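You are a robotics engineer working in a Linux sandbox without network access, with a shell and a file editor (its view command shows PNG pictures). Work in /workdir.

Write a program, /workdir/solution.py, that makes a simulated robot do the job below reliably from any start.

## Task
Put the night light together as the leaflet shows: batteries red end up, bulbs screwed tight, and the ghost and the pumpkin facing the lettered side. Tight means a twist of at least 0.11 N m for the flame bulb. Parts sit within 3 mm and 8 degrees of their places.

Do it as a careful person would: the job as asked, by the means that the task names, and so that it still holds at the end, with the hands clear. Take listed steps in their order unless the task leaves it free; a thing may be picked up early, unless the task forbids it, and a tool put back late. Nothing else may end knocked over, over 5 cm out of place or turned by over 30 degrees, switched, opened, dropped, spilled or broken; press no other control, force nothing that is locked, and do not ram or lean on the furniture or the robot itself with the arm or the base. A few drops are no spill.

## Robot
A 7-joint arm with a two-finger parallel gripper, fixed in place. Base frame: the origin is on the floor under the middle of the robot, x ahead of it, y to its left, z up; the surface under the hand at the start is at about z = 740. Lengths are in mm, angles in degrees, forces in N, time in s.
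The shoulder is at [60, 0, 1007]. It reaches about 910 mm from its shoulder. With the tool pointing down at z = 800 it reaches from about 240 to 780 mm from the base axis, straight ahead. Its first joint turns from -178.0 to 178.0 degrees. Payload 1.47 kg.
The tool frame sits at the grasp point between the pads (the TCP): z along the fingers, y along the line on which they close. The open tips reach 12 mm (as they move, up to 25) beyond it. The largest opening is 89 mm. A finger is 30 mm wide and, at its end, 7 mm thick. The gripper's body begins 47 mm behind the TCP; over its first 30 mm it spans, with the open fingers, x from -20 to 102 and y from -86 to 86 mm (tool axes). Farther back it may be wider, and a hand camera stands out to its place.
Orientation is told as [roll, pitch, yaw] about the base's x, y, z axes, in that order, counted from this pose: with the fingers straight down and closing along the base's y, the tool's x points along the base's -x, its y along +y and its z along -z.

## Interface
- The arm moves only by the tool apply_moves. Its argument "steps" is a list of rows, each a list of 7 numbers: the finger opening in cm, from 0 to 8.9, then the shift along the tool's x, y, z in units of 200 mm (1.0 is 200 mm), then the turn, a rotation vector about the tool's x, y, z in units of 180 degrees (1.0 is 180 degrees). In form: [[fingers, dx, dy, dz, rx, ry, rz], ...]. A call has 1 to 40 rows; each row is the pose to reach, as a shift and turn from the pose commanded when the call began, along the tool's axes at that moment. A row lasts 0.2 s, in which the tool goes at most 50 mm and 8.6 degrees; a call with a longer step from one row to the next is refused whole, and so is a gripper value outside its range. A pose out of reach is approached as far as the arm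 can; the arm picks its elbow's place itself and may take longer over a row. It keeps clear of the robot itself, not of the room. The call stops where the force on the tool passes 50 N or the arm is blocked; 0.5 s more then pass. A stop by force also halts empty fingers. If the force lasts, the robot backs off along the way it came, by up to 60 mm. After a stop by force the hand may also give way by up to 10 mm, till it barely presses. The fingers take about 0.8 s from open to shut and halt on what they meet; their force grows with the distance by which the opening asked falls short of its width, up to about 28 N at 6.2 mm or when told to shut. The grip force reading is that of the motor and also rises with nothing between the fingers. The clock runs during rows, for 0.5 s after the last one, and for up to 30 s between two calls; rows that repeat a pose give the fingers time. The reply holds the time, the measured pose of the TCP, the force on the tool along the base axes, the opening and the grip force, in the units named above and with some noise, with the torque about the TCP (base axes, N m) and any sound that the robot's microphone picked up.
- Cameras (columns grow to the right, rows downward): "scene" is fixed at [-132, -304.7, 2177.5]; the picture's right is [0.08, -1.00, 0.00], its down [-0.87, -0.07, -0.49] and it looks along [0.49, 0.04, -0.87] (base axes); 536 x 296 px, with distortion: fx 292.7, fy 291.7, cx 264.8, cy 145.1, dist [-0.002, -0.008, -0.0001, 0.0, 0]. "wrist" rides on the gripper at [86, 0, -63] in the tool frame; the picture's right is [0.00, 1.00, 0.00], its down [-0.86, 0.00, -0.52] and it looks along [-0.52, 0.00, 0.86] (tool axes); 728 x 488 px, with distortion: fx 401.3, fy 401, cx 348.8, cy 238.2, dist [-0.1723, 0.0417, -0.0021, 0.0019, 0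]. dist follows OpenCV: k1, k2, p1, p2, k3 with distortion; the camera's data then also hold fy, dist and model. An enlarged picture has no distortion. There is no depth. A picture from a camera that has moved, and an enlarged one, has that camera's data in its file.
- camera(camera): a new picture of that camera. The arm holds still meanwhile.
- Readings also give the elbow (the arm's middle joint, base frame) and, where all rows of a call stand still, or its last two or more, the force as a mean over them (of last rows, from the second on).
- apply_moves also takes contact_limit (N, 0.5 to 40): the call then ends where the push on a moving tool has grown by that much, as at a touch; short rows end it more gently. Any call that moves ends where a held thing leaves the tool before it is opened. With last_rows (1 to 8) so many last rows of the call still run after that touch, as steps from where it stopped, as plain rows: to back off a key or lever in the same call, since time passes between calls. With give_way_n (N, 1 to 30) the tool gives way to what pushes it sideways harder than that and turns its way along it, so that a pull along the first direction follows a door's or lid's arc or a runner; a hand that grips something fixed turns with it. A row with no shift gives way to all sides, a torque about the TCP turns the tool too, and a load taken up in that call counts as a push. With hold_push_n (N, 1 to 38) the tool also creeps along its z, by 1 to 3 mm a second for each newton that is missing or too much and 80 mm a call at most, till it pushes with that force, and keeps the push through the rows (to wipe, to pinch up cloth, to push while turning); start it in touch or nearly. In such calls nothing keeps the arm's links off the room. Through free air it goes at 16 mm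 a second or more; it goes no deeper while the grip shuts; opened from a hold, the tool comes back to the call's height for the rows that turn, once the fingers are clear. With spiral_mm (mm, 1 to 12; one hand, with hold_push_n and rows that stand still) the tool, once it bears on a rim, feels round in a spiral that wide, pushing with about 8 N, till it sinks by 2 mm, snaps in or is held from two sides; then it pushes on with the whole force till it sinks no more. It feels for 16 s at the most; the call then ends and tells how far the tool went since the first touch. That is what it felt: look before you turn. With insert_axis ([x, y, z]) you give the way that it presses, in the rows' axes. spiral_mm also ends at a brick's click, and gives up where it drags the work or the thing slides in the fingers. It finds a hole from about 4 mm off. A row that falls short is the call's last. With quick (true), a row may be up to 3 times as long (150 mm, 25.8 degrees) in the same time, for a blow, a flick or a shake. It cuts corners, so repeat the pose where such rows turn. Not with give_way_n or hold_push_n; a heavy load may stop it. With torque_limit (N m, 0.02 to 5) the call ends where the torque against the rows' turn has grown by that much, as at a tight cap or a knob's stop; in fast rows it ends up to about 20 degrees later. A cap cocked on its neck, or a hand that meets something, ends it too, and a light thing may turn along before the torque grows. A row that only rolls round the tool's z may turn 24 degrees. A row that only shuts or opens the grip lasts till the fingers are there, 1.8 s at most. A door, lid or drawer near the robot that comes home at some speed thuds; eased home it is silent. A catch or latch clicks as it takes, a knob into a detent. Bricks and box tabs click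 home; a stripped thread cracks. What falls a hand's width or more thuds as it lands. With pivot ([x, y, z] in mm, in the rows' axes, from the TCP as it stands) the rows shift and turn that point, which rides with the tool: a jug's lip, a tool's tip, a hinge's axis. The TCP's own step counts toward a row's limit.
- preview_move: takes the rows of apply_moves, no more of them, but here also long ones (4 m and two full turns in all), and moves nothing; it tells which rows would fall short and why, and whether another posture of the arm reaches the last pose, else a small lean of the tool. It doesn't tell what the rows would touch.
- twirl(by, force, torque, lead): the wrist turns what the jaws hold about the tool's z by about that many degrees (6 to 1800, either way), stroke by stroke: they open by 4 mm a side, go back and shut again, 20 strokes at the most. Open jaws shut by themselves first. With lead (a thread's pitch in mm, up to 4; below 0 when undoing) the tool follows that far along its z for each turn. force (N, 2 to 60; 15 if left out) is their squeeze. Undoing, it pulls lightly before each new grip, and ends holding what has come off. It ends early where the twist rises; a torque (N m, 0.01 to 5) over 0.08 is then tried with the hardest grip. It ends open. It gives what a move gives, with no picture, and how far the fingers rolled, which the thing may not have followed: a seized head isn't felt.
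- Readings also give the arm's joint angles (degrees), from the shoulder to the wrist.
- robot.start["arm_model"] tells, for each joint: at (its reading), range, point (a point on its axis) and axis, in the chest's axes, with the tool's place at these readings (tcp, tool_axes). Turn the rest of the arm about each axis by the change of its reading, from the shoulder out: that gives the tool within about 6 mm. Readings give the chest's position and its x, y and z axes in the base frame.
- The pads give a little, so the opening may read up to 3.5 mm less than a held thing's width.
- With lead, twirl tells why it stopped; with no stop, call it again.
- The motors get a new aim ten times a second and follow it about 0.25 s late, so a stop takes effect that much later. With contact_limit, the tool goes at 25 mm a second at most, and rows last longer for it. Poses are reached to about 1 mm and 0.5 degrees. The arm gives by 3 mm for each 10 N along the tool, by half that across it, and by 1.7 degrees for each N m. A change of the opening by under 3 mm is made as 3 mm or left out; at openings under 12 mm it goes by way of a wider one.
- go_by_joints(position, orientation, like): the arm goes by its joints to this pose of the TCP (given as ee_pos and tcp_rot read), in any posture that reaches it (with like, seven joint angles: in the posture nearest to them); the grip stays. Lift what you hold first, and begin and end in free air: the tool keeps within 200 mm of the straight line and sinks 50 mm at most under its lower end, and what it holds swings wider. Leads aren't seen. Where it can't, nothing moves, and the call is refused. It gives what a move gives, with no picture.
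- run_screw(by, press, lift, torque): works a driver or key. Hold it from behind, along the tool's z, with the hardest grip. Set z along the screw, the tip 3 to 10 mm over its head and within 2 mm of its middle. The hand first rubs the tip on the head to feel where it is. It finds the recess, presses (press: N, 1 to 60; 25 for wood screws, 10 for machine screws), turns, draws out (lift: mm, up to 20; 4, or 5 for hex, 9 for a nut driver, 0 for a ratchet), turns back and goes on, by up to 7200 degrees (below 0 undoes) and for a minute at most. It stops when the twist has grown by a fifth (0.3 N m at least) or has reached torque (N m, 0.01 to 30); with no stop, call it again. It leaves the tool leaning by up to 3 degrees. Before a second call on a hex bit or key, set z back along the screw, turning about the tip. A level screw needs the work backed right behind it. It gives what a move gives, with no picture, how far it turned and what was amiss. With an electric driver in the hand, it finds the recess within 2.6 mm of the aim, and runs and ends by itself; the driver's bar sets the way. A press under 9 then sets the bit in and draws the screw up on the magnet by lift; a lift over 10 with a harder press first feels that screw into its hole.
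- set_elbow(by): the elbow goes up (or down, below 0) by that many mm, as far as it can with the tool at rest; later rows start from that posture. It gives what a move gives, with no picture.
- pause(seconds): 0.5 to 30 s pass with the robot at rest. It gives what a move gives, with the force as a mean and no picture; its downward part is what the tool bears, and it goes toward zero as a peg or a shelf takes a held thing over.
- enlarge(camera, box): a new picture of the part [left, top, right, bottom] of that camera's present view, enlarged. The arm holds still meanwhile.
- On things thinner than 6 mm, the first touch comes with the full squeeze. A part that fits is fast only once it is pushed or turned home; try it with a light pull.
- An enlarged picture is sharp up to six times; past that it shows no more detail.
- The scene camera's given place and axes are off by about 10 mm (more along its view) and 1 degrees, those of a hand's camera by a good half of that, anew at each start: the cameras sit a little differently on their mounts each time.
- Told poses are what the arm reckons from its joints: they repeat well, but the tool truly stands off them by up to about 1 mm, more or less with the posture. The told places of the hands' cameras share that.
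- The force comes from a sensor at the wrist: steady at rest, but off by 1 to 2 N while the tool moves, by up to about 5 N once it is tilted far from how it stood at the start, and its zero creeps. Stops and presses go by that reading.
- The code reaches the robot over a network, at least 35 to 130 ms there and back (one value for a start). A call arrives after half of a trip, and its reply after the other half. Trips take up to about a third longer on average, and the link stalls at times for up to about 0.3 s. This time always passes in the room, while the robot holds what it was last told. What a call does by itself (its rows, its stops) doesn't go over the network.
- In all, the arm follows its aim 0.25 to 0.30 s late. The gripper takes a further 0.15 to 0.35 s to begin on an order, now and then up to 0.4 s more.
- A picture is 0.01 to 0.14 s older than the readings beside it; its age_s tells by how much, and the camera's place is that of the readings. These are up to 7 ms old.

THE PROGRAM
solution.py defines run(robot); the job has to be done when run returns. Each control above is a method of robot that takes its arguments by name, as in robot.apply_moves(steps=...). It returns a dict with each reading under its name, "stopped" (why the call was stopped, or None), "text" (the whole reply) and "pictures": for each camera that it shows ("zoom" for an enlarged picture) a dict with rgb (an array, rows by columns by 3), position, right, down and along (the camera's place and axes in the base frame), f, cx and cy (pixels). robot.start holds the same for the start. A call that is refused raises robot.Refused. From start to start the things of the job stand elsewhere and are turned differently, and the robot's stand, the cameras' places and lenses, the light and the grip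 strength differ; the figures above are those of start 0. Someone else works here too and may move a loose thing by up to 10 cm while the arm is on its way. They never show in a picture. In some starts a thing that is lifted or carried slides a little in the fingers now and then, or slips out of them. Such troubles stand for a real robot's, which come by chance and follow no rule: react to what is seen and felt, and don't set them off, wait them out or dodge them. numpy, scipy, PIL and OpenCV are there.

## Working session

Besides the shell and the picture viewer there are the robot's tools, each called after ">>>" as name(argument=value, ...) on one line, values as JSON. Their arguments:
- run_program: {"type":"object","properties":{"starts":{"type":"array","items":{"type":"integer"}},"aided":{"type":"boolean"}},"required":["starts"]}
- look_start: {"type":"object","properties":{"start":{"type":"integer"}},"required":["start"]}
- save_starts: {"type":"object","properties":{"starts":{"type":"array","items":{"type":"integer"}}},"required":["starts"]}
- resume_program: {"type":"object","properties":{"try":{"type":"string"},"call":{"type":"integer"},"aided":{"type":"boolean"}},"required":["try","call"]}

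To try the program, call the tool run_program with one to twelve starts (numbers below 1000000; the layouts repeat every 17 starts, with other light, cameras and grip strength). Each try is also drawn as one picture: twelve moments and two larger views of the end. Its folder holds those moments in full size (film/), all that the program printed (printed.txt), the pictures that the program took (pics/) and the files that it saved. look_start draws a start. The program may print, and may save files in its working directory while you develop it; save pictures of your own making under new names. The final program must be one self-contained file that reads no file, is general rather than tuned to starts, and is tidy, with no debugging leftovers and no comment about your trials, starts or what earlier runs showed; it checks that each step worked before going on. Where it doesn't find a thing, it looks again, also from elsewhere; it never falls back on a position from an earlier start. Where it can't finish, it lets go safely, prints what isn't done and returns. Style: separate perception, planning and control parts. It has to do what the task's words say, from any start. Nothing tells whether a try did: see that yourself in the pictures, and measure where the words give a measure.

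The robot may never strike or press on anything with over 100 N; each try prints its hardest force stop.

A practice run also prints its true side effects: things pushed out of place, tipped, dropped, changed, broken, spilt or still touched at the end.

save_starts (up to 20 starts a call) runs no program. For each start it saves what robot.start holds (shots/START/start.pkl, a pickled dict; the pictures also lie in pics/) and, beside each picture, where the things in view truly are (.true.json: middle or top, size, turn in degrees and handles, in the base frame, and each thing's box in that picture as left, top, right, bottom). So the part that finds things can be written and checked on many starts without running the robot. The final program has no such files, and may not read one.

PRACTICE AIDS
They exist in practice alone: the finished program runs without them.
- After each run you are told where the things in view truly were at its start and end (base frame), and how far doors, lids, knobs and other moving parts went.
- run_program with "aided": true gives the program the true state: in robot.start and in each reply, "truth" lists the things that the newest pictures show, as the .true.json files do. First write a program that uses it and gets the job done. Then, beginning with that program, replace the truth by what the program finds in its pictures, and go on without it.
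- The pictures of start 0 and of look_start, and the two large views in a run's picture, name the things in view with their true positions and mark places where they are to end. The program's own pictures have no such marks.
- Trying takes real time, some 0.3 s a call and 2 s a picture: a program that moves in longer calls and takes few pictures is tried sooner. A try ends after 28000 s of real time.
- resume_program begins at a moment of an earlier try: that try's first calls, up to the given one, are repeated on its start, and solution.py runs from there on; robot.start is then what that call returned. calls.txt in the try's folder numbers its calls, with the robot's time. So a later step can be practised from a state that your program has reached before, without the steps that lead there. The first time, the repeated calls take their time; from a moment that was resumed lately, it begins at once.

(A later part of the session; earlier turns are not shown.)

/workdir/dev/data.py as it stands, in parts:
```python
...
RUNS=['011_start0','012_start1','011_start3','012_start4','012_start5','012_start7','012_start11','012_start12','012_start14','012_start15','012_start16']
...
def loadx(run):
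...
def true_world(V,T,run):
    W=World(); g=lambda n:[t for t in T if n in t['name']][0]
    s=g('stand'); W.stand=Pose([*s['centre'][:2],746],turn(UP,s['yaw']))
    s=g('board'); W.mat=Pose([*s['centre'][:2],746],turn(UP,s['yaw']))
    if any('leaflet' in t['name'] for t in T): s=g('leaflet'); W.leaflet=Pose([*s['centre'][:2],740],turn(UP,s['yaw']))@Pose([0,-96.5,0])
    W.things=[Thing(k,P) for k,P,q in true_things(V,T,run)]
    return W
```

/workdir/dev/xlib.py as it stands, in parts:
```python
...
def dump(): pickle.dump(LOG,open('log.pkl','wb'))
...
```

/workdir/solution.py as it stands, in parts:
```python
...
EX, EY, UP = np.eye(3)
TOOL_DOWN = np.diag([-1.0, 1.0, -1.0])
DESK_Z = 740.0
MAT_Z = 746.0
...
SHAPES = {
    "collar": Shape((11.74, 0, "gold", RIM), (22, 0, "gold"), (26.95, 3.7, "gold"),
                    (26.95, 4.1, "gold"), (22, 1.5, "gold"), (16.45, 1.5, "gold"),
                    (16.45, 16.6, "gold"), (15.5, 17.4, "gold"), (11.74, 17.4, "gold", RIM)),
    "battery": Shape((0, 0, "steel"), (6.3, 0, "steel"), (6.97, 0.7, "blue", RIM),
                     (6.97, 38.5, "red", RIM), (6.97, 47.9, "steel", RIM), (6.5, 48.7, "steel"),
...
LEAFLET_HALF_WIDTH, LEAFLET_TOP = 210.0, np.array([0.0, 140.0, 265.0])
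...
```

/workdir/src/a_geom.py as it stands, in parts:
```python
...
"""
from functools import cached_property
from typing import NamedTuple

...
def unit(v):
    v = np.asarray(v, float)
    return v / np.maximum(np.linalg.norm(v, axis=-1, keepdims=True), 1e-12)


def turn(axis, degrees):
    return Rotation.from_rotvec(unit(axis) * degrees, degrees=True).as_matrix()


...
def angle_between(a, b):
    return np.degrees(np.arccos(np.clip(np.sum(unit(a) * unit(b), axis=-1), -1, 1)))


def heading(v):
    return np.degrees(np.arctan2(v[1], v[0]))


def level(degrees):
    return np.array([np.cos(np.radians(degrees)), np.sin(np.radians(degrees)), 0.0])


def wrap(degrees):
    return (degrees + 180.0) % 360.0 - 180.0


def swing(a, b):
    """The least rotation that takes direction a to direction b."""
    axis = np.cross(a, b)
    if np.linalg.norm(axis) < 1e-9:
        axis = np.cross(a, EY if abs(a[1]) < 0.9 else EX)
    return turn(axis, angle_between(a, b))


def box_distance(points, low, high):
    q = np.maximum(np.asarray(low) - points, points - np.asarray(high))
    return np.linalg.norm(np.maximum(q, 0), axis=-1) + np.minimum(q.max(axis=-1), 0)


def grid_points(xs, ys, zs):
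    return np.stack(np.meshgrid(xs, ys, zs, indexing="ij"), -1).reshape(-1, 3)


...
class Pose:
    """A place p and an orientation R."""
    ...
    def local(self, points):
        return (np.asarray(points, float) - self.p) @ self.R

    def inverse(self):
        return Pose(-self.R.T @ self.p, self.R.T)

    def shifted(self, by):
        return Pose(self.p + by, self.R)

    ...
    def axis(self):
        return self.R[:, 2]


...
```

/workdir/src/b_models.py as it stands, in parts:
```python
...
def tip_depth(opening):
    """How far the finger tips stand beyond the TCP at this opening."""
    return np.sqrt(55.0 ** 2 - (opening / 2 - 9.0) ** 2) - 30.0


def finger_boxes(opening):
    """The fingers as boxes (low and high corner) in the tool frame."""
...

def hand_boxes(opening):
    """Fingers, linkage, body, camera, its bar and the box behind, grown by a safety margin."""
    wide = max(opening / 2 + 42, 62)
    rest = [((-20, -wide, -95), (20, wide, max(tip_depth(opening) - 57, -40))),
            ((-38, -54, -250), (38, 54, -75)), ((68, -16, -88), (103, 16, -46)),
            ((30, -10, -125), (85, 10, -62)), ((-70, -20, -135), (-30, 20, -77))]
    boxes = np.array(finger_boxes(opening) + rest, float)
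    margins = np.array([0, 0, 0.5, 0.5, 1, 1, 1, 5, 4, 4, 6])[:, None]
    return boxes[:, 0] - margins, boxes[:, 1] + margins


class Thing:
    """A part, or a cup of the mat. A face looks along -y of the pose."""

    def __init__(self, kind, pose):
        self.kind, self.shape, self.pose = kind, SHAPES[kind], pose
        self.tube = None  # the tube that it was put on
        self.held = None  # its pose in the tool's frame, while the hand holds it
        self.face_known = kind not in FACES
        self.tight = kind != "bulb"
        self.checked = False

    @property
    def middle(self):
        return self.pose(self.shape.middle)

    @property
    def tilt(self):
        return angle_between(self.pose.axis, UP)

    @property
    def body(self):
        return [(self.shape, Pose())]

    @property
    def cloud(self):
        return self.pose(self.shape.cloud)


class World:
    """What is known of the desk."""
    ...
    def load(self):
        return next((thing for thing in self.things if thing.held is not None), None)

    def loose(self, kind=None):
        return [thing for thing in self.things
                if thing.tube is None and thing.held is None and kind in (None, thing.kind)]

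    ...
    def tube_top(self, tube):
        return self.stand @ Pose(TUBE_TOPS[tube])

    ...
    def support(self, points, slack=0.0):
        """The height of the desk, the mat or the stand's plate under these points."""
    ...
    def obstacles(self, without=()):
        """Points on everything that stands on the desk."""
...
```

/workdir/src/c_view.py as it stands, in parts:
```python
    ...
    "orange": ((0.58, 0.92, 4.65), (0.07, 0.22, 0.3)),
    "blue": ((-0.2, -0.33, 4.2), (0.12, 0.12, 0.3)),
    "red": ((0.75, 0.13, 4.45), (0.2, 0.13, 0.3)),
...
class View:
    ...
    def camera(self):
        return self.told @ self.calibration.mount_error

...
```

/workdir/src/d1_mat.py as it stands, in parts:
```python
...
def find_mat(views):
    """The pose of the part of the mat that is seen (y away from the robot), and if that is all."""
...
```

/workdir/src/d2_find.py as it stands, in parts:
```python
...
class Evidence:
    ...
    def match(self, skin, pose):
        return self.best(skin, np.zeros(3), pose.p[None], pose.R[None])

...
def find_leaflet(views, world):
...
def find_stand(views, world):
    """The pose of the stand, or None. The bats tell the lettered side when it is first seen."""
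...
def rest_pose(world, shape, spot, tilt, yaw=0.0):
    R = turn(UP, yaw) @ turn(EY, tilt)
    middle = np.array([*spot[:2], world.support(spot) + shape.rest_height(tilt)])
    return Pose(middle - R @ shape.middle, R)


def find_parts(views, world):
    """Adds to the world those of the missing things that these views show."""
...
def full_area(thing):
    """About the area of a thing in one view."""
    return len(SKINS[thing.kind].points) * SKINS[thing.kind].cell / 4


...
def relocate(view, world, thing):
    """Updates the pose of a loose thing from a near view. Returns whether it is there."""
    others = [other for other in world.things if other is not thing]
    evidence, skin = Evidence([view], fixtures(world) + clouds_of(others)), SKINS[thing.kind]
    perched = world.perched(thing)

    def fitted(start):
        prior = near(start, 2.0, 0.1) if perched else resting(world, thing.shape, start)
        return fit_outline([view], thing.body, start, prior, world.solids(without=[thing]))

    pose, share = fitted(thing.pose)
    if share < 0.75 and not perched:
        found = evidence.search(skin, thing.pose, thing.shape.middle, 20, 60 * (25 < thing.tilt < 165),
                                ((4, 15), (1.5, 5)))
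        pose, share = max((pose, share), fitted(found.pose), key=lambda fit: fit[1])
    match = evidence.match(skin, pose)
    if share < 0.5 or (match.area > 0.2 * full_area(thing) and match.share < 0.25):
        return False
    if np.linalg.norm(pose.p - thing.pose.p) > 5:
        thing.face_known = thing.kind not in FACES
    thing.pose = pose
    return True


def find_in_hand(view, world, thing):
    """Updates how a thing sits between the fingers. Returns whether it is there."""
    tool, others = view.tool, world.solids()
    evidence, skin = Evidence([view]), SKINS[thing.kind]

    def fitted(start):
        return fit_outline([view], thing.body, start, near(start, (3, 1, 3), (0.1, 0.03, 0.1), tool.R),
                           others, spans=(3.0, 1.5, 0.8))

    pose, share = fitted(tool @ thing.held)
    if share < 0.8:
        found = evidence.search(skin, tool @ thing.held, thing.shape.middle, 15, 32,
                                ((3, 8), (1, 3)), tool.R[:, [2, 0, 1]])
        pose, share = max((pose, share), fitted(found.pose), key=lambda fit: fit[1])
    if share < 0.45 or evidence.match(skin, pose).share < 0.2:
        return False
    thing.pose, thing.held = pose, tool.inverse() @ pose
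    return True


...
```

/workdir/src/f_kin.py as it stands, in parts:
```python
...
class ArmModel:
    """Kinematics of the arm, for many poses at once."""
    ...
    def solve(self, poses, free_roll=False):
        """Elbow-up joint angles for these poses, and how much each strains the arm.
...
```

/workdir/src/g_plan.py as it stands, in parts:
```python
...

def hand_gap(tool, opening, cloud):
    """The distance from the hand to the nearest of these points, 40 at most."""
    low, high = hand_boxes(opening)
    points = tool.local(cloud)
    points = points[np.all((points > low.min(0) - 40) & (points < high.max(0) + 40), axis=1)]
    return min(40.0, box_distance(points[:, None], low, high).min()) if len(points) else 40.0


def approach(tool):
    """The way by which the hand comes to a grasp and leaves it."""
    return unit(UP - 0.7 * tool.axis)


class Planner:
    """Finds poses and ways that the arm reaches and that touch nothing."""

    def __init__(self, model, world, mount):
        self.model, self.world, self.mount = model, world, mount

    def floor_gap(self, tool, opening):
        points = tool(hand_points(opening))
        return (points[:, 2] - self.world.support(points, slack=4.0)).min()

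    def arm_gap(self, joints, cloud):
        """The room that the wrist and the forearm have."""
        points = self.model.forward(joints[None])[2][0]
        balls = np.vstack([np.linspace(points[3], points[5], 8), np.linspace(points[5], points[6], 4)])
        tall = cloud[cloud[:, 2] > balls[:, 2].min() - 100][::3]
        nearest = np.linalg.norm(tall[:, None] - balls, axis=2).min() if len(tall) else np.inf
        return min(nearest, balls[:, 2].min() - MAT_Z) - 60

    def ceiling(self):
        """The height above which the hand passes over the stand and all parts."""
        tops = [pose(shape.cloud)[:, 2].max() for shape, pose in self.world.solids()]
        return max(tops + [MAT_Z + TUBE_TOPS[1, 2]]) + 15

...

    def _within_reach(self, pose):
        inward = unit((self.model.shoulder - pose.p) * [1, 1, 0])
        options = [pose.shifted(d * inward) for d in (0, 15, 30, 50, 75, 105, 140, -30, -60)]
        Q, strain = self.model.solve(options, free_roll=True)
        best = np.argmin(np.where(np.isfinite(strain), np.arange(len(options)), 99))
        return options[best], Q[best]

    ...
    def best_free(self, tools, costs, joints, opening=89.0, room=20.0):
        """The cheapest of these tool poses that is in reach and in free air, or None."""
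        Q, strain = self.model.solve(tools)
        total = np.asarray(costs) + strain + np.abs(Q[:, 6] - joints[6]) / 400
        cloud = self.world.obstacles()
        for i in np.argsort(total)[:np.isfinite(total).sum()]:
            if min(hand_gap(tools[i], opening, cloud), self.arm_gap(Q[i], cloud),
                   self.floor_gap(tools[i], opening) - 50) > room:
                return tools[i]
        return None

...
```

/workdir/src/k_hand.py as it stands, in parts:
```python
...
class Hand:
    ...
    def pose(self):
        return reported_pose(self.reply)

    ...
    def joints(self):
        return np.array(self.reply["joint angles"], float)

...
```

View /tmp/a.png

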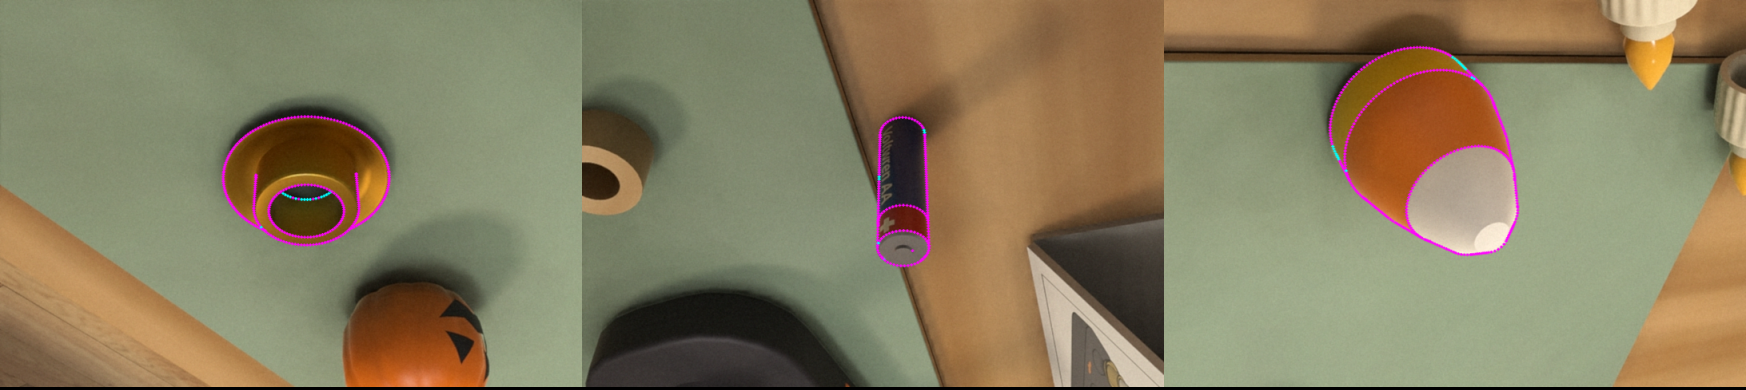

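```bash
cd /workdir; python3 - <<'EOF'
s=open('src/d2_find.py').read()
s=s.replace('''    if share < 0.5 or (match.area > 0.2 * full_area(thing) and match.share < 0.25):''','''    if share < 0.5 or (match.area > 0.2 * full_area(thing) and share + match.share < 0.8):''')
s=s.replace('''    if share < 0.45 or evidence.match(skin, pose).share < 0.2:''','''    if share < 0.45 or share + evidence.match(skin, pose).share < 0.7:''')
open('src/d2_find.py','w').write(s)
s=open('src/c_view.py').read()
s=s.replace('"blue": ((-0.2, -0.33, 4.2), (0.12, 0.12, 0.3))','"blue": ((-0.16, -0.28, 4.1), (0.12, 0.12, 0.35))')
open('src/c_view.py','w').write(s)

s=open('src/g_plan.py').read()
s=s.replace('unit(UP - 0.7 * tool.axis)','unit(UP - 1.5 * tool.axis)')
s=s.replace('''class Planner:
    """Finds poses and ways that the arm reaches and that touch nothing."""
''','''class Router:
    """Finds viewpoints and ways that the arm reaches and that touch nothing."""
''')
s=s.replace('''        tops = [pose(shape.cloud)''','''        if self.world.stand is None:
            return DESK_Z + LEAFLET_TOP[2] + 20
        tops = [pose(shape.cloud)''')
s=s.replace('_within_reach','within_reach')
s=s.replace('''        cloud = self.world.obstacles()
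        for i in np.argsort(total)[:np.isfinite(total).sum()]:
            if min(hand_gap(tools[i], opening, cloud), self.arm_gap(Q[i], cloud),
                   self.floor_gap(tools[i], opening) - 50) > room:''','''        cloud = self.world.obstacles()
        lowest = self.ceiling() - MAT_Z if self.world.stand is None else 50
        for i in by_cost(total):
            if min(hand_gap(tools[i], opening, cloud), self.arm_gap(Q[i], cloud),
                   self.floor_gap(tools[i], opening) - lowest) > room:''')
s=s.replace('''def approach(tool):''','''def by_cost(costs):
    """The indices of the finite costs, cheapest first."""
    return np.argsort(costs)[:np.isfinite(costs).sum()]


def approach(tool):''')
s=s.rstrip('\n')+'''

    def calibration_views(self, joints):
        """Poses about the stand that differ in roll, lean and height."""
        middle = self.world.stand([0, 0, 110])
        outward = heading(middle - self.model.shoulder)
        for roll, lean, height, back in ((35, 0, 150, 40), (110, 0, 110, 0), (180, 25, 190, 20),
                                         (250, 0, 110, 0), (290, 20, 140, 0)):
            tools = [Pose(middle + height * UP - (back + more) * level(outward),
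                          turn(UP, outward + roll + twist) @ turn(EY, lean) @ TOOL_DOWN)
                     for more in (0, 30, 60, 120) for twist in (0, 15, -15)]
            tool = self.best_free(tools, np.arange(len(tools)) / 10, joints, room=30.0)
            if tool is not None:
                yield tool


'''
open('src/g_plan.py','w').write(s)
EOF
cat > src/h_grasp.py <<'EOF'
HOVER = 70.0
PAD_HALF, PAD_LENGTH = 15.0, 30.0
MOST_LEAN = 62.0
LEAST_GAP = 2.5


class Grasp(NamedTuple):
    tool: Pose
    held: Pose  # the thing in the tool's frame
    opening: float  # of the fingers on their way to it
    cost: float


def grasp_frame(azimuth, pitch):
    """A tool orientation in a thing's frame that closes across the thing's axis.

    At pitch 0 the fingers point down that axis; more pitch lowers the camera.
    """
    return turn(UP, azimuth) @ turn(EY, -pitch) @ TOOL_DOWN


def pad_places(name, pitch, fitting):
    """Where the middle of the finger tips may lie (outward, height) on a part, and the costs."""
    kind, frame = KINDS[name], grasp_frame(0, pitch)
    low, best, high = kind.band
    tips = grid_points(np.arange(-14, 15, 2), [0], np.arange(low - 16, high + 12, 1.5))
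    keep_out = {"collar": (22, 6.5), "battery": (10, 27) if fitting else None}.get(name)
    if name == "collar" and abs(pitch) > 90:
        (low, best, high), keep_out = (1, 4, 7), None
    if name == "battery" and not fitting:
        best = (low + high) / 2
    heights = np.arange(low, high + 0.5)
    on_pad = (heights[:, None] * UP - tips[:, None]) @ frame
    depth = np.minimum.reduce([PAD_HALF - np.abs(on_pad[..., 0]), -on_pad[..., 2],
                               PAD_LENGTH + on_pad[..., 2]])
    hold = np.clip(depth / 3, 0, 1)
    length = hold.sum(axis=1)
    hold /= np.maximum(length, 1e-6)[:, None]
    costs = (np.maximum(min(11, high - low) - length, 0) / 3 + np.abs(hold @ heights - best) / 12
             + np.abs(np.sum(hold * on_pad[..., 0], axis=1)) / 15)
    usable = length > 3.5
    if keep_out:
        barred = (grid_points(np.linspace(-1, 1, 23) * keep_out[0], [0],
                              keep_out[1] - np.arange(0, 30, 2)) - tips[:, None]) @ frame
        usable &= ~np.any((np.abs(barred[..., 0]) < PAD_HALF) & (barred[..., 2] < 0), axis=1)
    order = by_cost(np.where(usable, costs, np.inf))
    return tips[order], costs[order]


def grip_width(name, pitch):
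    return 2 * SHAPES[name].radius if name == "collar" and abs(pitch) > 90 else KINDS[name].width


def crowding(gap):
    return np.inf if gap < LEAST_GAP else (max(0.0, 10 - gap) / 4) ** 2


class Planner(Router):
    """Chooses how to take a part, and how to put it on its tube or down on the mat."""

    def room(self, tool, joints, opening, cloud):
        """The least gap that the hand has at this pose and on its ways to and from it."""
        hover = HOVER * approach(tool)
        shifts = [t * hover for t in (0, 0.2, 0.5, 1)] + [20 * UP, 50 * UP, hover + 50 * UP]
        cloud = cloud[np.linalg.norm(cloud - tool.p, axis=1) < 450]
        gap = self.arm_gap(joints, cloud)
        for shift in shifts:
            if gap >= LEAST_GAP:
                gap = min(gap, hand_gap(tool.shifted(shift), opening, cloud))
        return gap

    def _candidates(self, thing, fitting):
        """For each orientation of the tool, the best place of the pads that clears the desk."""
        low_side = heading(thing.pose.R.T @ -UP)
        for pitch in np.arange(-10, 81, 10) if fitting else np.arange(-170, 181, 10):
            tips, costs = pad_places(thing.kind, pitch, fitting)
            width = grip_width(thing.kind, pitch)
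            corners = grid_points([-PAD_HALF, PAD_HALF], np.array([-1, -0.8, 0.8, 1]) * (width / 2 + 13), [0])
            for azimuth in low_side + np.arange(0, 360, 15):
                R = thing.pose.R @ grasp_frame(azimuth, pitch)
                lean = angle_between(R[:, 2], -UP)
                if lean > MOST_LEAN or not len(tips):
                    continue
                places = thing.pose(tips @ turn(UP, azimuth).T)
                ends = places[:, None] + corners @ R.T
                clear = (ends[..., 2] - self.world.support(ends, 3.0)).min(axis=1) > LEAST_GAP
                if not clear.any():
                    continue
                i = clear.argmax()
                cost = costs[i] + (lean / 55) ** 2 + abs(R[2, 1]) * 4
                if fitting:
                    cost += (pitch / 40) ** 2 + 0.8 * (pitch < 0)
                if fitting and thing.kind in FACES:
                    cost += min(2.0, (wrap(azimuth - 90) / 50) ** 2)
                yield Pose(places[i] - tip_depth(width) * R[:, 2], R), width, cost

    def _best_transfer(self, thing, fitting, setting_for):
        """The grasp that, with the best setting down that it allows, costs least."""
        options = list(self._candidates(thing, fitting))
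        if not options:
            return None
        Q, strain = self.model.solve([tool for tool, _, _ in options])
        costs = strain + [cost for _, _, cost in options]
        cloud, best, limit = self.world.obstacles(without=[thing]), None, np.inf
        for i in by_cost(costs):
            tool, width, _ = options[i]
            if costs[i] > limit - 0.3:
                break
            if self.floor_gap(tool, width + 12) < 1.0:
                continue
            held = tool.inverse() @ thing.pose
            cost, opening = min((costs[i] + extra + crowding(self.room(tool, Q[i], opening, cloud)),
                                 opening) for opening, extra in ((width + 14, 0), (width + 7, 1)))
            if cost < limit:
                cost += setting_for(thing, held, width)[1]
            if cost < limit:
                best, limit = Grasp(tool, held, opening, cost), cost
        return best

    def _best_setting(self, thing, held, opening, goals, costs, also=()):
        """The cheapest of these poses of a held thing, and its cost; it also passes higher up."""
        tools = [goal @ held.inverse() for goal in goals]
        Q, strain = self.model.solve(tools)
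        for rise in also:
            strain = np.maximum(strain, self.model.solve([t.shifted(rise * UP) for t in tools])[1])
        costs, cloud = strain + costs, self.world.obstacles(without=[thing])
        best, limit = None, np.inf
        for i in by_cost(costs):
            if costs[i] >= limit:
                break
            if self.floor_gap(tools[i], opening) > 1.0:
                cost = costs[i] + crowding(self.room(tools[i], Q[i], opening, cloud))
                if cost < limit:
                    best, limit = goals[i], cost
        return best, limit

    def fitting(self, thing, held, width, tube, joints=None):
        """The pose at which a held part is let go on its tube, and its cost."""
        entering, engaged, let_go, _ = KINDS[thing.kind].heights
        height = engaged - 3 if thing.kind == "battery" else let_go
        spins = [0] if thing.kind in FACES else np.arange(0, 360, 15)
        goals = [self.world.tube_top(tube) @ Pose(height * UP, turn(UP, spin)) for spin in spins]
        costs = np.zeros(len(goals))
        if joints is not None:
            Q = self.model.solve([goal @ held.inverse() for goal in goals])[0]
            costs = np.abs(Q[:, 6] - joints[6]) / 400
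        return self._best_setting(thing, held, width + 9, goals, costs, [entering + 35 - height])

    def _free_spots(self, thing):
        """A few roomy places on the mat, well within reach."""
        spots = self.world.mat(grid_points(np.arange(-380, 381, 20), np.arange(-110, 111, 20), [0]))
        cloud = self.world.obstacles(without=[thing])[::4, :2]
        room = np.array([np.linalg.norm(cloud - spot[:2], axis=1).min() for spot in spots])
        reach = np.linalg.norm((spots - self.model.shoulder)[:, :2], axis=1)
        costs = (np.maximum(110 - room, 0) / 25 + np.maximum(np.abs(reach - 470) - 70, 0) / 50
                 + np.linalg.norm(spots - thing.middle, axis=1) / 1000)
        chosen = []
        for i in by_cost(np.where(room > thing.shape.reach + 10, costs, np.inf)):
            if len(chosen) < 3 and all(np.linalg.norm(spots[i] - spot) > 70 for spot, _ in chosen):
                chosen.append((spots[i], costs[i]))
        return chosen

    def parking(self, thing, held, width, spots=None):
        """The pose at which a held part is put down on the mat, to be taken anew, and its cost."""
        azimuth = heading(held.R.T @ EY) - 90
        goals, costs = [], []
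        for spot, spot_cost in spots or self._free_spots(thing):
            inward = heading(self.model.shoulder - spot)
            for tilt in KINDS[thing.kind].rests:
                for flip in (0, 180) if tilt else (0,):
                    for yaw in np.arange(-180, 180, 30):
                        goal = rest_pose(self.world, thing.shape, spot, tilt, inward + yaw)
                        goal = goal @ Pose(R=turn(UP, flip - azimuth))
                        lean = angle_between((goal @ held.inverse()).axis, -UP)
                        if lean <= MOST_LEAN:
                            goals.append(goal)
                            costs.append(spot_cost + (lean / 55) ** 2 + (tilt / 60) ** 2
                                         + (tilt > 0) * (yaw / 90) ** 2)
        if not goals:
            return None, np.inf
        return self._best_setting(thing, held, width + 9, goals, np.array(costs))

    def grasp_to_fit(self, thing, tube):
        return self._best_transfer(thing, True, lambda *grip: self.fitting(*grip, tube))

    def grasp_to_park(self, thing):
        spots = self._free_spots(thing)
        return self._best_transfer(thing, False, lambda *grip: self.parking(*grip, spots))

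    def release_height(self, thing, top):
        """How low over a tube's top the held part can go before the hand touches something."""
        _, engaged, let_go, _ = KINDS[thing.kind].heights
        cloud, upright = self.world.obstacles(), swing(thing.pose.axis, UP) @ thing.pose.R
        for height in np.arange(let_go, engaged, 1.0):
            tool = Pose(top.p + height * UP, upright) @ thing.held.inverse()
            if hand_gap(tool, KINDS[thing.kind].width + 2, cloud) > LEAST_GAP:
                return height
        return engaged

    def screwing(self, bulb, joints):
        """The tool's pose for turning a bulb that sits on its tube."""
        place = bulb.pose.p + (6 + tip_depth(KINDS["bulb"].width)) * UP
        tools = [Pose(place, turn(UP, roll) @ TOOL_DOWN) for roll in np.arange(0, 360, 15)]
        Q, strain = self.model.solve(tools)
        cloud = self.world.obstacles(without=[bulb])
        costs = [s + abs(q[6]) / 100 + abs(q[6] - joints[6]) / 400
                 + crowding(self.room(tool, q, 47.0, cloud)) for tool, q, s in zip(tools, Q, strain)]
        return tools[np.argmin(costs)] if np.isfinite(min(costs)) else None


EOF
cat > dev/t_plan.py <<'EOF'
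exec(open('/workdir/dev/data.py').read())
import time
STEPS=[(k,t) for k in('collar','battery','bulb') for t in(0,2,1)]+[('ghost',0),('corn',2),('pumpkin',1)]
def desc(g):
    e=g.held.R.T@UP; y=g.held.R.T@EY; ez=np.cross(y,UP)
    return 'c%.1f l%.0f p%.0f o%.0f'%(g.cost,angle_between(g.tool.axis,-UP),np.degrees(np.arctan2(e@ez,-e[2])),g.opening)
def simulate(W,PL,quiet=False):
    o=[]
    for kind,tube in STEPS:
        for n in range(4):
            t0=time.time(); c=[(PL.grasp_to_fit(t,tube),t) for t in W.loose(kind)]; c=[x for x in c if x[0]]
            if c:
                g,t=min(c,key=lambda x:x[0].cost); t.tube=tube; t.pose=W.tube_top(tube)@Pose(KINDS[kind].heights[3]*UP)
                if g.cost>(4 if t.kind!='bulb' else 5.5) or n: o.append(f'{kind}{tube} {desc(g)}')
                if kind=='bulb' and PL.screwing(t,np.zeros(7)) is None: o.append('NOSCREW')
                break
            c=[(PL.grasp_to_park(t),t) for t in W.loose(kind)]; c=[x for x in c if x[0]]
            if not c: o.append(f'{kind}{tube} STUCK '+str([(W.mat.local(t.middle).round(),round(t.tilt)) for t in W.loose(kind)])); W.things.remove(W.loose(kind)[0]); break
            g,t=min(c,key=lambda x:x[0].cost); t.pose=PL.parking(t,g.held,KINDS[kind].width)[0]; o.append(f'PARK {kind} {desc(g)} ->{t.tilt:.0f} {time.time()-t0:.0f}s')
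    return o
if __name__=='__main__':
  for r in RUNS[int(sys.argv[1])::2]:
    V,T,E=loadx(r); vs=[v for t,v,k in V if t in('find','survey','cal')]; c=f'/workdir/runs/{r}/world.pkl'
    if os.path.exists(c): W=pickle.load(open(c,'rb'))
    else:
        W=World(); W.mat,wh=find_mat(vs[:5]); W.leaflet=find_leaflet(vs,W); W.stand=find_stand(vs,W); find_parts(vs,W)
        for t in W.things:
            if t.kind in FACES: t.pose=true_world(V,T,r).loose(t.kind)[0].pose
        pickle.dump(W,open(c,'wb'))
    st=pickle.load(open(f'/workdir/shots/{r.split("start")[1]}/start.pkl','rb')); PL=Planner(ArmModel(st),W,None); t0=time.time()
    print(r,simulate(W,PL),round(time.time()-t0),flush=True)
EOF
export OMP_NUM_THREADS=1 OPENBLAS_NUM_THREADS=1; python3 dev/t_plan.py 0 > /tmp/p0 2>&1 & python3 dev/t_plan.py 1 > /tmp/p1 2>&1; wait; cat /tmp/p0 /tmp/p1
```

```text
Still running in the background as job /tmp/bash_jobs.1000/54a43b7914d9 (pid 2449).
```

```bash
cat /tmp/p0 /tmp/p1
```

```text
011_start0 ['collar0 c4.1 l30 p30 o47', 'collar1 c4.1 l30 p30 o47'] 207
011_start3 ['collar2 c4.1 l30 p30 o47', 'collar1 c4.1 l30 p30 o47', 'bulb1 c7.8 l11 p80 o45'] 169
012_start5 ['collar1 c4.1 l30 p30 o47'] 211
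012_start1 ['collar1 c4.1 l30 p30 o47', 'bulb2 c5.9 l24 p70 o45', 'bulb1 c7.7 l18 p80 o45', 'PARK ghost c2.2 l39 p-40 o60 ->0 2s', 'ghost0 c0.4 l0 p0 o60'] 194
012_start4 ['collar2 c4.1 l30 p30 o47', 'collar1 c4.1 l30 p30 o47', 'PARK battery c2.9 l1 p-90 o28 ->90 1s', 'PARK battery c2.3 l0 p90 o28 ->90 1s', 'PARK battery c2.3 l0 p90 o28 ->90 1s', 'PARK battery c2.3 l0 p90 o28 ->90 1s', 'bulb1 STUCK [(array([350., 184.,  13.]), 90)]'] 180
012_start7 ['collar2 c4.1 l30 p30 o47', 'collar1 c4.1 l30 p30 o47', 'bulb1 c5.9 l20 p70 o45'] 197
```

```bash
kill -- -2449; cd /workdir; python3 - <<'EOF'
s=open('src/b_models.py').read()
a=s.index('def hand_boxes'); b=s.index('class Thing:')
s=s[:a]+'''def hand_boxes(opening):
    """Fingers, links, palm, body, camera, its bar and the box behind, grown by safety margins."""
    inner, wide = max(opening / 2, 12), max(opening / 2 + 42, 62)
    links = max(tip_depth(opening) - 57, -40)
    rest = [((-20, inner, -95), (20, wide, links)), ((-20, -wide, -95), (20, -inner, links)),
            ((-20, -wide, -95), (20, wide, -45)), ((-38, -54, -250), (38, 54, -75)),
            ((68, -16, -88), (103, 16, -46)), ((30, -10, -125), (85, 10, -62)),
            ((-70, -20, -135), (-30, 20, -77))]
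    boxes = np.array(finger_boxes(opening) + rest, float)
    margins = np.array([0, 0, 0.5, 0.5, 1, 1, 1, 1, 1, 5, 4, 4, 6])[:, None]
    return boxes[:, 0] - margins, boxes[:, 1] + margins


'''+s[b:]
open('src/b_models.py','w').write(s)
EOF
cat > /tmp/u.py <<'EOF'
exec(open('/workdir/dev/data.py').read())
import time,cProfile
for k in('collar','battery','bulb','pumpkin','corn','ghost'):
    print(k,[(p,pad_places(k,p,True)[0][:1,::2].tolist(),pad_places(k,p,True)[1][:1].round(1).tolist()) for p in(0,20,50)])
W=pickle.load(open('/workdir/runs/012_start4/world.pkl','rb')); PL=Planner(ArmModel(pickle.load(open('/workdir/shots/4/start.pkl','rb'))),W,None)
t=W.loose('battery')[0]; t.pose=rest_pose(W,t.shape,np.array([450,30,746.]),90,180)
for tool,w,c in PL._candidates(t,True):
    if abs(tool.R[2,1])<.1: print(tool.axis,round(c,2),PL.floor_gap(tool,w+12),PL.model.solve([tool])[1],PL.fitting(t,tool.inverse()@t.pose,w,0)[1],t.pose.local(tool([0,0,tip_depth(w)])))
EOF
python3 /tmp/u.py
```

```text
collar [(0, [[0.0, 6.5]], [0.6]), (20, [[12.0, 12.5]], [1.9]), (50, [[10.0, 18.5]], [1.7])]
battery [(0, [[0.0, 34.0]], [0.0]), (20, [[2.0, 35.5]], [0.1]), (50, [[4.0, 38.5]], [0.0])]
bulb [(0, [[0.0, 2.5]], [0.0]), (20, [[4.0, 4.0]], [0.1]), (50, [[6.0, 8.5]], [0.1])]
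pumpkin [(0, [[0.0, -2.5]], [0.0]), (20, [[8.0, -1.0]], [0.0]), (50, [[12.0, 9.5]], [0.0])]
corn [(0, [[0.0, -9.0]], [0.0]), (20, [[4.0, 0.0]], [0.0]), (50, [[6.0, 6.0]], [0.0])]
ghost [(0, [[0.0, 4.5]], [0.0]), (20, [[6.0, 3.0]], [0.0]), (50, [[12.0, 9.0]], [0.0])]
```

```bash
cd /workdir; python3 - <<'EOF'
s=open('src/h_grasp.py').read()
s=s.replace('''def pad_places(name''','''@cache
def pad_places(name''')
s=s.replace('np.arange(-14, 15, 2), [0], np.arange(low - 16, high + 12, 1.5))','np.arange(-14, 15), [0], np.arange(low - 14, high + 12))')
s=s.replace('"collar": (22, 6.5)','"collar": (22, 6.9)')
s=s.replace('''             + np.abs(np.sum(hold * on_pad[..., 0], axis=1)) / 15)
    usable = length > 3.5''','''             + np.abs(np.sum(hold * on_pad[..., 0], axis=1)) / 15
             - np.sum(hold * on_pad[..., 2], axis=1) / 60)
    usable = length > 3.2''')
a=s.index('    def room('); b=s.index('    def _best_setting')
s=s[:a]+'''    def room(self, tool, joints, opening, cloud):
        """The least gap that the hand has at this pose and on its ways to and from it."""
        hover = HOVER * approach(tool)
        shifts = [t * hover for t in (0, 0.2, 0.5, 1)] + [20 * UP, 50 * UP, hover + 50 * UP]
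        gap = self.arm_gap(joints, cloud)
        cloud = cloud[np.sum((cloud - tool([0, 0, -110])) ** 2, axis=1) < 250 ** 2]
        for shift in shifts:
            if gap >= LEAST_GAP:
                gap = min(gap, hand_gap(tool.shifted(shift), opening, cloud, 10.0))
        return gap

    def _candidates(self, thing, fitting):
        """For each orientation of the tool, the best place of the pads that clears the desk."""
        low_side = heading(thing.pose.R.T @ -UP)
        for pitch in range(-10, 81, 10) if fitting else range(-170, 181, 10):
            tips, costs = pad_places(thing.kind, pitch, fitting)
            width = grip_width(thing.kind, pitch)
            corners = grid_points([-PAD_HALF, PAD_HALF], [-width / 2 - 13, width / 2 + 13], [0])
            for azimuth in low_side + np.arange(0, 360, 15):
                R = thing.pose.R @ grasp_frame(azimuth, pitch)
                lean = angle_between(R[:, 2], -UP)
                if lean > MOST_LEAN or not len(tips):
                    continue
                places = thing.pose(tips @ turn(UP, azimuth).T)
                ends = places[:, None] + corners @ R.T
                gaps = (ends[..., 2] - self.world.support(ends, 3.0)).min(axis=1)
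                total = np.where(gaps > 1.8, costs + np.maximum(4 - gaps, 0) / 5, np.inf)
                i = total.argmin()
                cost, style = total[i] + (lean / 55) ** 2 + abs(R[2, 1]) * 4, (pitch, i)
                if fitting:
                    cost += (pitch / 40) ** 2 + 0.8 * (pitch < 0)
                if fitting and thing.kind in FACES:
                    cost, style = cost + min(2.0, (wrap(azimuth - 90) / 50) ** 2), (pitch, azimuth)
                if np.isfinite(cost):
                    yield Pose(places[i] - tip_depth(width) * R[:, 2], R), width, cost, style

    def _best_transfer(self, thing, fitting, setting_for):
        """The grasp that, with the best setting down that it allows, costs least."""
        options = list(self._candidates(thing, fitting))
        if not options:
            return None
        Q, strain = self.model.solve([option[0] for option in options])
        costs = strain + [option[2] for option in options]
        cloud, settings, best, limit = self.world.obstacles(without=[thing]), {}, None, np.inf
        for i in by_cost(costs):
            tool, width, _, style = options[i]
            if costs[i] + min(settings.values(), default=0) % np.inf > limit - 0.2:
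                break
            if costs[i] + settings.get(style, 0) >= limit or self.floor_gap(tool, width + 7) < 1:
                continue
            held = tool.inverse() @ thing.pose
            cost, opening = min((costs[i] + extra + crowding(self.room(tool, Q[i], opening, cloud)),
                                 opening) for opening, extra in ((width + 14, 0), (width + 7, 1)))
            if cost < limit and style not in settings:
                settings[style] = setting_for(thing, held, width)[1]
            if cost < limit and cost + settings[style] < limit:
                limit = cost + settings[style]
                best = Grasp(tool, held, opening, limit)
        return best

'''+s[b:]
s=s.replace("if costs[i] + min(settings.values(), default=0) % np.inf > limit - 0.2:","if best and costs[i] + min(settings.values()) > limit - 0.2:")
open('src/h_grasp.py','w').write(s)
s=open('src/a_geom.py').read()
s=s.replace('import cached_property','import cache, cached_property')
open('src/a_geom.py','w').write(s)
s=open('src/g_plan.py').read()
a=s.index('def hand_gap'); b=s.index('def by_cost')
s=s[:a]+'''def hand_gap(tool, opening, cloud, most=40.0):
    """The distance from the hand to the nearest of these points, up to a limit."""
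    points, (lows, highs) = tool.local(cloud), hand_boxes(opening)
    points = points[np.all((points > lows.min(0) - most) & (points < highs.max(0) + most), axis=1)]
    for low, high in zip(lows, highs):
        close = points[np.all((points > low - most) & (points < high + most), axis=1)]
        if len(close):
            most = min(most, box_distance(close, low, high).min())
    return most


'''+s[b:]
open('src/g_plan.py','w').write(s)
EOF
export OMP_NUM_THREADS=1 OPENBLAS_NUM_THREADS=1; timeout 500 python3 dev/t_plan.py 0 > /tmp/p0 2>&1 & timeout 500 python3 dev/t_plan.py 1 > /tmp/p1 2>&1; wait; cat /tmp/p0 /tmp/p1
```

```text
011_start0 [] 8
011_start3 ['bulb1 c7.2 l11 p80 o45'] 6
012_start5 [] 8
012_start11 ['battery1 STUCK [(array([-31., 190.,   2.]), 92)]', 'PARK bulb c3.6 l10 p-100 o45 ->90 1s', 'bulb1 c5.7 l20 p70 o45'] 8
012_start14 ['PARK battery c6.1 l2 p-90 o28 ->90 1s', 'battery1 c7.1 l10 p80 o28', 'PARK bulb c3.4 l1 p-90 o45 ->90 1s', 'bulb1 c5.8 l20 p70 o45', 'ghost0 c7.3 l29 p30 o60'] 8
012_start16 ['bulb1 c7.4 l42 p70 o45'] 6
012_start1 ['bulb2 c6.3 l17 p80 o45', 'bulb1 c7.9 l18 p80 o45', 'PARK ghost c2.3 l39 p-40 o60 ->0 1s', 'ghost0 c1.1 l0 p0 o60'] 8
012_start4 ['PARK battery c3.0 l1 p-90 o28 ->90 1s', 'battery1 c6.0 l10 p80 o28', 'bulb1 STUCK [(array([350., 184.,  13.]), 90)]'] 7
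012_start7 ['bulb1 c6.0 l20 p70 o45'] 7
012_start12 ['bulb2 c9.9 l9 p80 o45', 'PARK bulb c7.1 l52 p-140 o45 ->90 1s', 'bulb1 c5.0 l30 p60 o45'] 7
012_start15 ['PARK battery c5.5 l9 p-100 o28 ->90 1s', 'battery1 c5.9 l10 p80 o28', 'bulb2 c6.7 l18 p80 o45', 'PARK bulb c4.9 l20 p-130 o45 ->110 1s', 'bulb1 c4.4 l50 p60 o45'] 7
```

```bash
cd /workdir; python3 - <<'EOF'
s=open('src/h_grasp.py').read()
s=s.replace('def pad_places(name, pitch, fitting):','def pad_places(name, pitch, fitting, best):')
s=s.replace('    low, best, high = kind.band\n','    low, _, high = kind.band\n')
s=s.replace('''    if name == "battery" and not fitting:
        best = (low + high) / 2
''','')
a=s.index('        low_side = heading'); b=s.index('                R = thing.pose.R @ grasp_frame')
s=s[:a]+'''        low_side, azimuths = heading(thing.pose.R.T @ -UP), np.arange(0, 360, 15)
        if 60 < thing.tilt < 120:
            azimuths = np.add.outer([0, 180], [0, 4, -4, 8, -8, 13, -13, 20, -20, 30, -30]).ravel()
        heights = (25, 10, 40) if thing.kind == "battery" and not fitting else KINDS[thing.kind].band[1:2]
        for pitch, height in product(range(-10, 81, 10) if fitting else range(-170, 181, 10), heights):
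            tips, costs = pad_places(thing.kind, pitch, fitting, height)
            width = grip_width(thing.kind, pitch)
            corners = grid_points([-PAD_HALF, PAD_HALF], [-width / 2 - 11, width / 2 + 11], [0])
            for azimuth in low_side + azimuths:
'''+s[b:]
s=s.replace('''abs(R[2, 1]) * 4, (pitch, i)''','''abs(R[2, 1]) * 4, (pitch, height, i)
                cost += abs(height - heights[0]) / 30''')
s=s.replace('''self.floor_gap(tool, width + 7) < 1:
                continue
            held = tool.inverse() @ thing.pose
            cost, opening = min((costs[i] + extra + crowding(self.room(tool, Q[i], opening, cloud)),
                                 opening) for opening, extra in ((width + 14, 0), (width + 7, 1)))''','''self.floor_gap(tool, width + 7) < 1:
                continue
            held = tool.inverse() @ thing.pose
            cost, opening = min((costs[i] + extra + crowding(self.room(tool, Q[i], opening, cloud)),
                                 opening) for opening, extra in ((width + 14, 0), (width + 7, 1))
                                if self.floor_gap(tool, opening) >= 1)''')
a=s.index('        goals, costs = [], []'); b=s.index('    def grasp_to_fit')
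s=s[:a]+'''        goals, costs, next_tools = [], [], []
        for (spot, cost), tilt, flip, yaw in product(spots or self._free_spots(thing),
                                                     KINDS[thing.kind].rests, (0, 180), range(0, 360, 30)):
            rest = rest_pose(self.world, thing.shape, spot, tilt, yaw)
            goal = rest @ Pose(R=turn(UP, flip - azimuth))
            lean = angle_between((goal @ held.inverse()).axis, -UP)
            if lean <= MOST_LEAN and (tilt or not flip):
                again = grasp_frame(0, max(0, tilt - 45))
                goals.append(goal)
                next_tools.append(rest @ Pose(thing.shape.middle - 25 * again[:, 2], again))
                costs.append(cost + (lean / 55) ** 2 + (tilt / 60) ** 2)
        if not goals:
            return None, np.inf
        costs = costs + np.minimum(self.model.solve(next_tools, thing.tilt < 30)[1], 5)
        return self._best_setting(thing, held, width + 9, goals, costs)

'''+s[b:]
s=s.replace('self.model.solve(next_tools, thing.tilt < 30)','self.model.solve(next_tools)')
s=s.replace('np.abs(reach - 470) - 70','np.abs(reach - 500) - 60')
open('src/h_grasp.py','w').write(s)
s=open('src/a_geom.py').read()
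s=s.replace('from typing','from itertools import product\nfrom typing')
open('src/a_geom.py','w').write(s)
s=open('dev/t_plan.py').read()
s=s.replace("            if c:\n","            if c and (n or min(x[0].cost for x in c)<6 or not any(PL.grasp_to_park(t) for t in W.loose(kind))):\n")
open('dev/t_plan.py','w').write(s)
EOF
export OMP_NUM_THREADS=1 OPENBLAS_NUM_THREADS=1; timeout 500 python3 dev/t_plan.py 0 > /tmp/p0 2>&1 & timeout 500 python3 dev/t_plan.py 1 > /tmp/p1 2>&1; wait; cat /tmp/p0 /tmp/p1
```

```text
011_start0 [] 8
011_start3 ['PARK bulb c2.7 l1 p-90 o45 ->90 2s', 'bulb1 c2.5 l50 p40 o45'] 9
012_start5 [] 10
012_start11 ['battery1 STUCK [(array([-31., 190.,   2.]), 92)]', 'PARK bulb c3.1 l10 p-100 o45 ->90 1s', 'bulb1 c2.5 l50 p40 o45'] 10
012_start14 ['PARK battery c3.7 l4 p-90 o28 ->90 2s', 'battery1 c5.0 l60 p30 o28', 'PARK bulb c3.1 l1 p-90 o45 ->90 2s', 'bulb1 c3.9 l40 p50 o45', 'PARK ghost c1.8 l39 p-40 o60 ->0 2s', 'ghost0 c0.2 l0 p0 o60'] 12
012_start16 ['PARK bulb c3.5 l10 p120 o45 ->90 2s', 'bulb1 c3.2 l40 p50 o45'] 9
012_start1 ['PARK bulb c3.1 l10 p-80 o45 ->90 2s', 'bulb2 c2.7 l40 p50 o45', 'PARK bulb c4.4 l13 p-90 o45 ->90 2s', 'bulb1 c3.4 l40 p50 o45', 'PARK ghost c2.3 l39 p-40 o60 ->0 1s', 'ghost0 c1.1 l0 p0 o60'] 12
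012_start4 ['PARK battery c3.4 l1 p-90 o28 ->90 4s', 'battery1 c6.0 l10 p80 o28', 'bulb1 c5.6 l50 p40 o38'] 11
012_start7 ['PARK bulb c2.6 l0 p90 o45 ->90 2s', 'bulb1 c3.3 l50 p40 o45'] 10
012_start12 ['PARK bulb c2.8 l11 p-100 o45 ->90 3s', 'bulb2 c2.5 l50 p40 o45', 'PARK bulb c5.5 l41 p-130 o45 ->90 1s', 'bulb1 c2.5 l50 p40 o45'] 11
012_start15 ['PARK battery c4.6 l9 p-100 o28 ->90 2s', 'battery1 c5.9 l10 p80 o28', 'PARK bulb c2.5 l10 p-80 o45 ->90 2s', 'bulb2 c2.5 l50 p40 o45', 'PARK bulb c4.2 l20 p-130 o45 ->110 1s', 'bulb1 c3.4 l50 p60 o45'] 11
```

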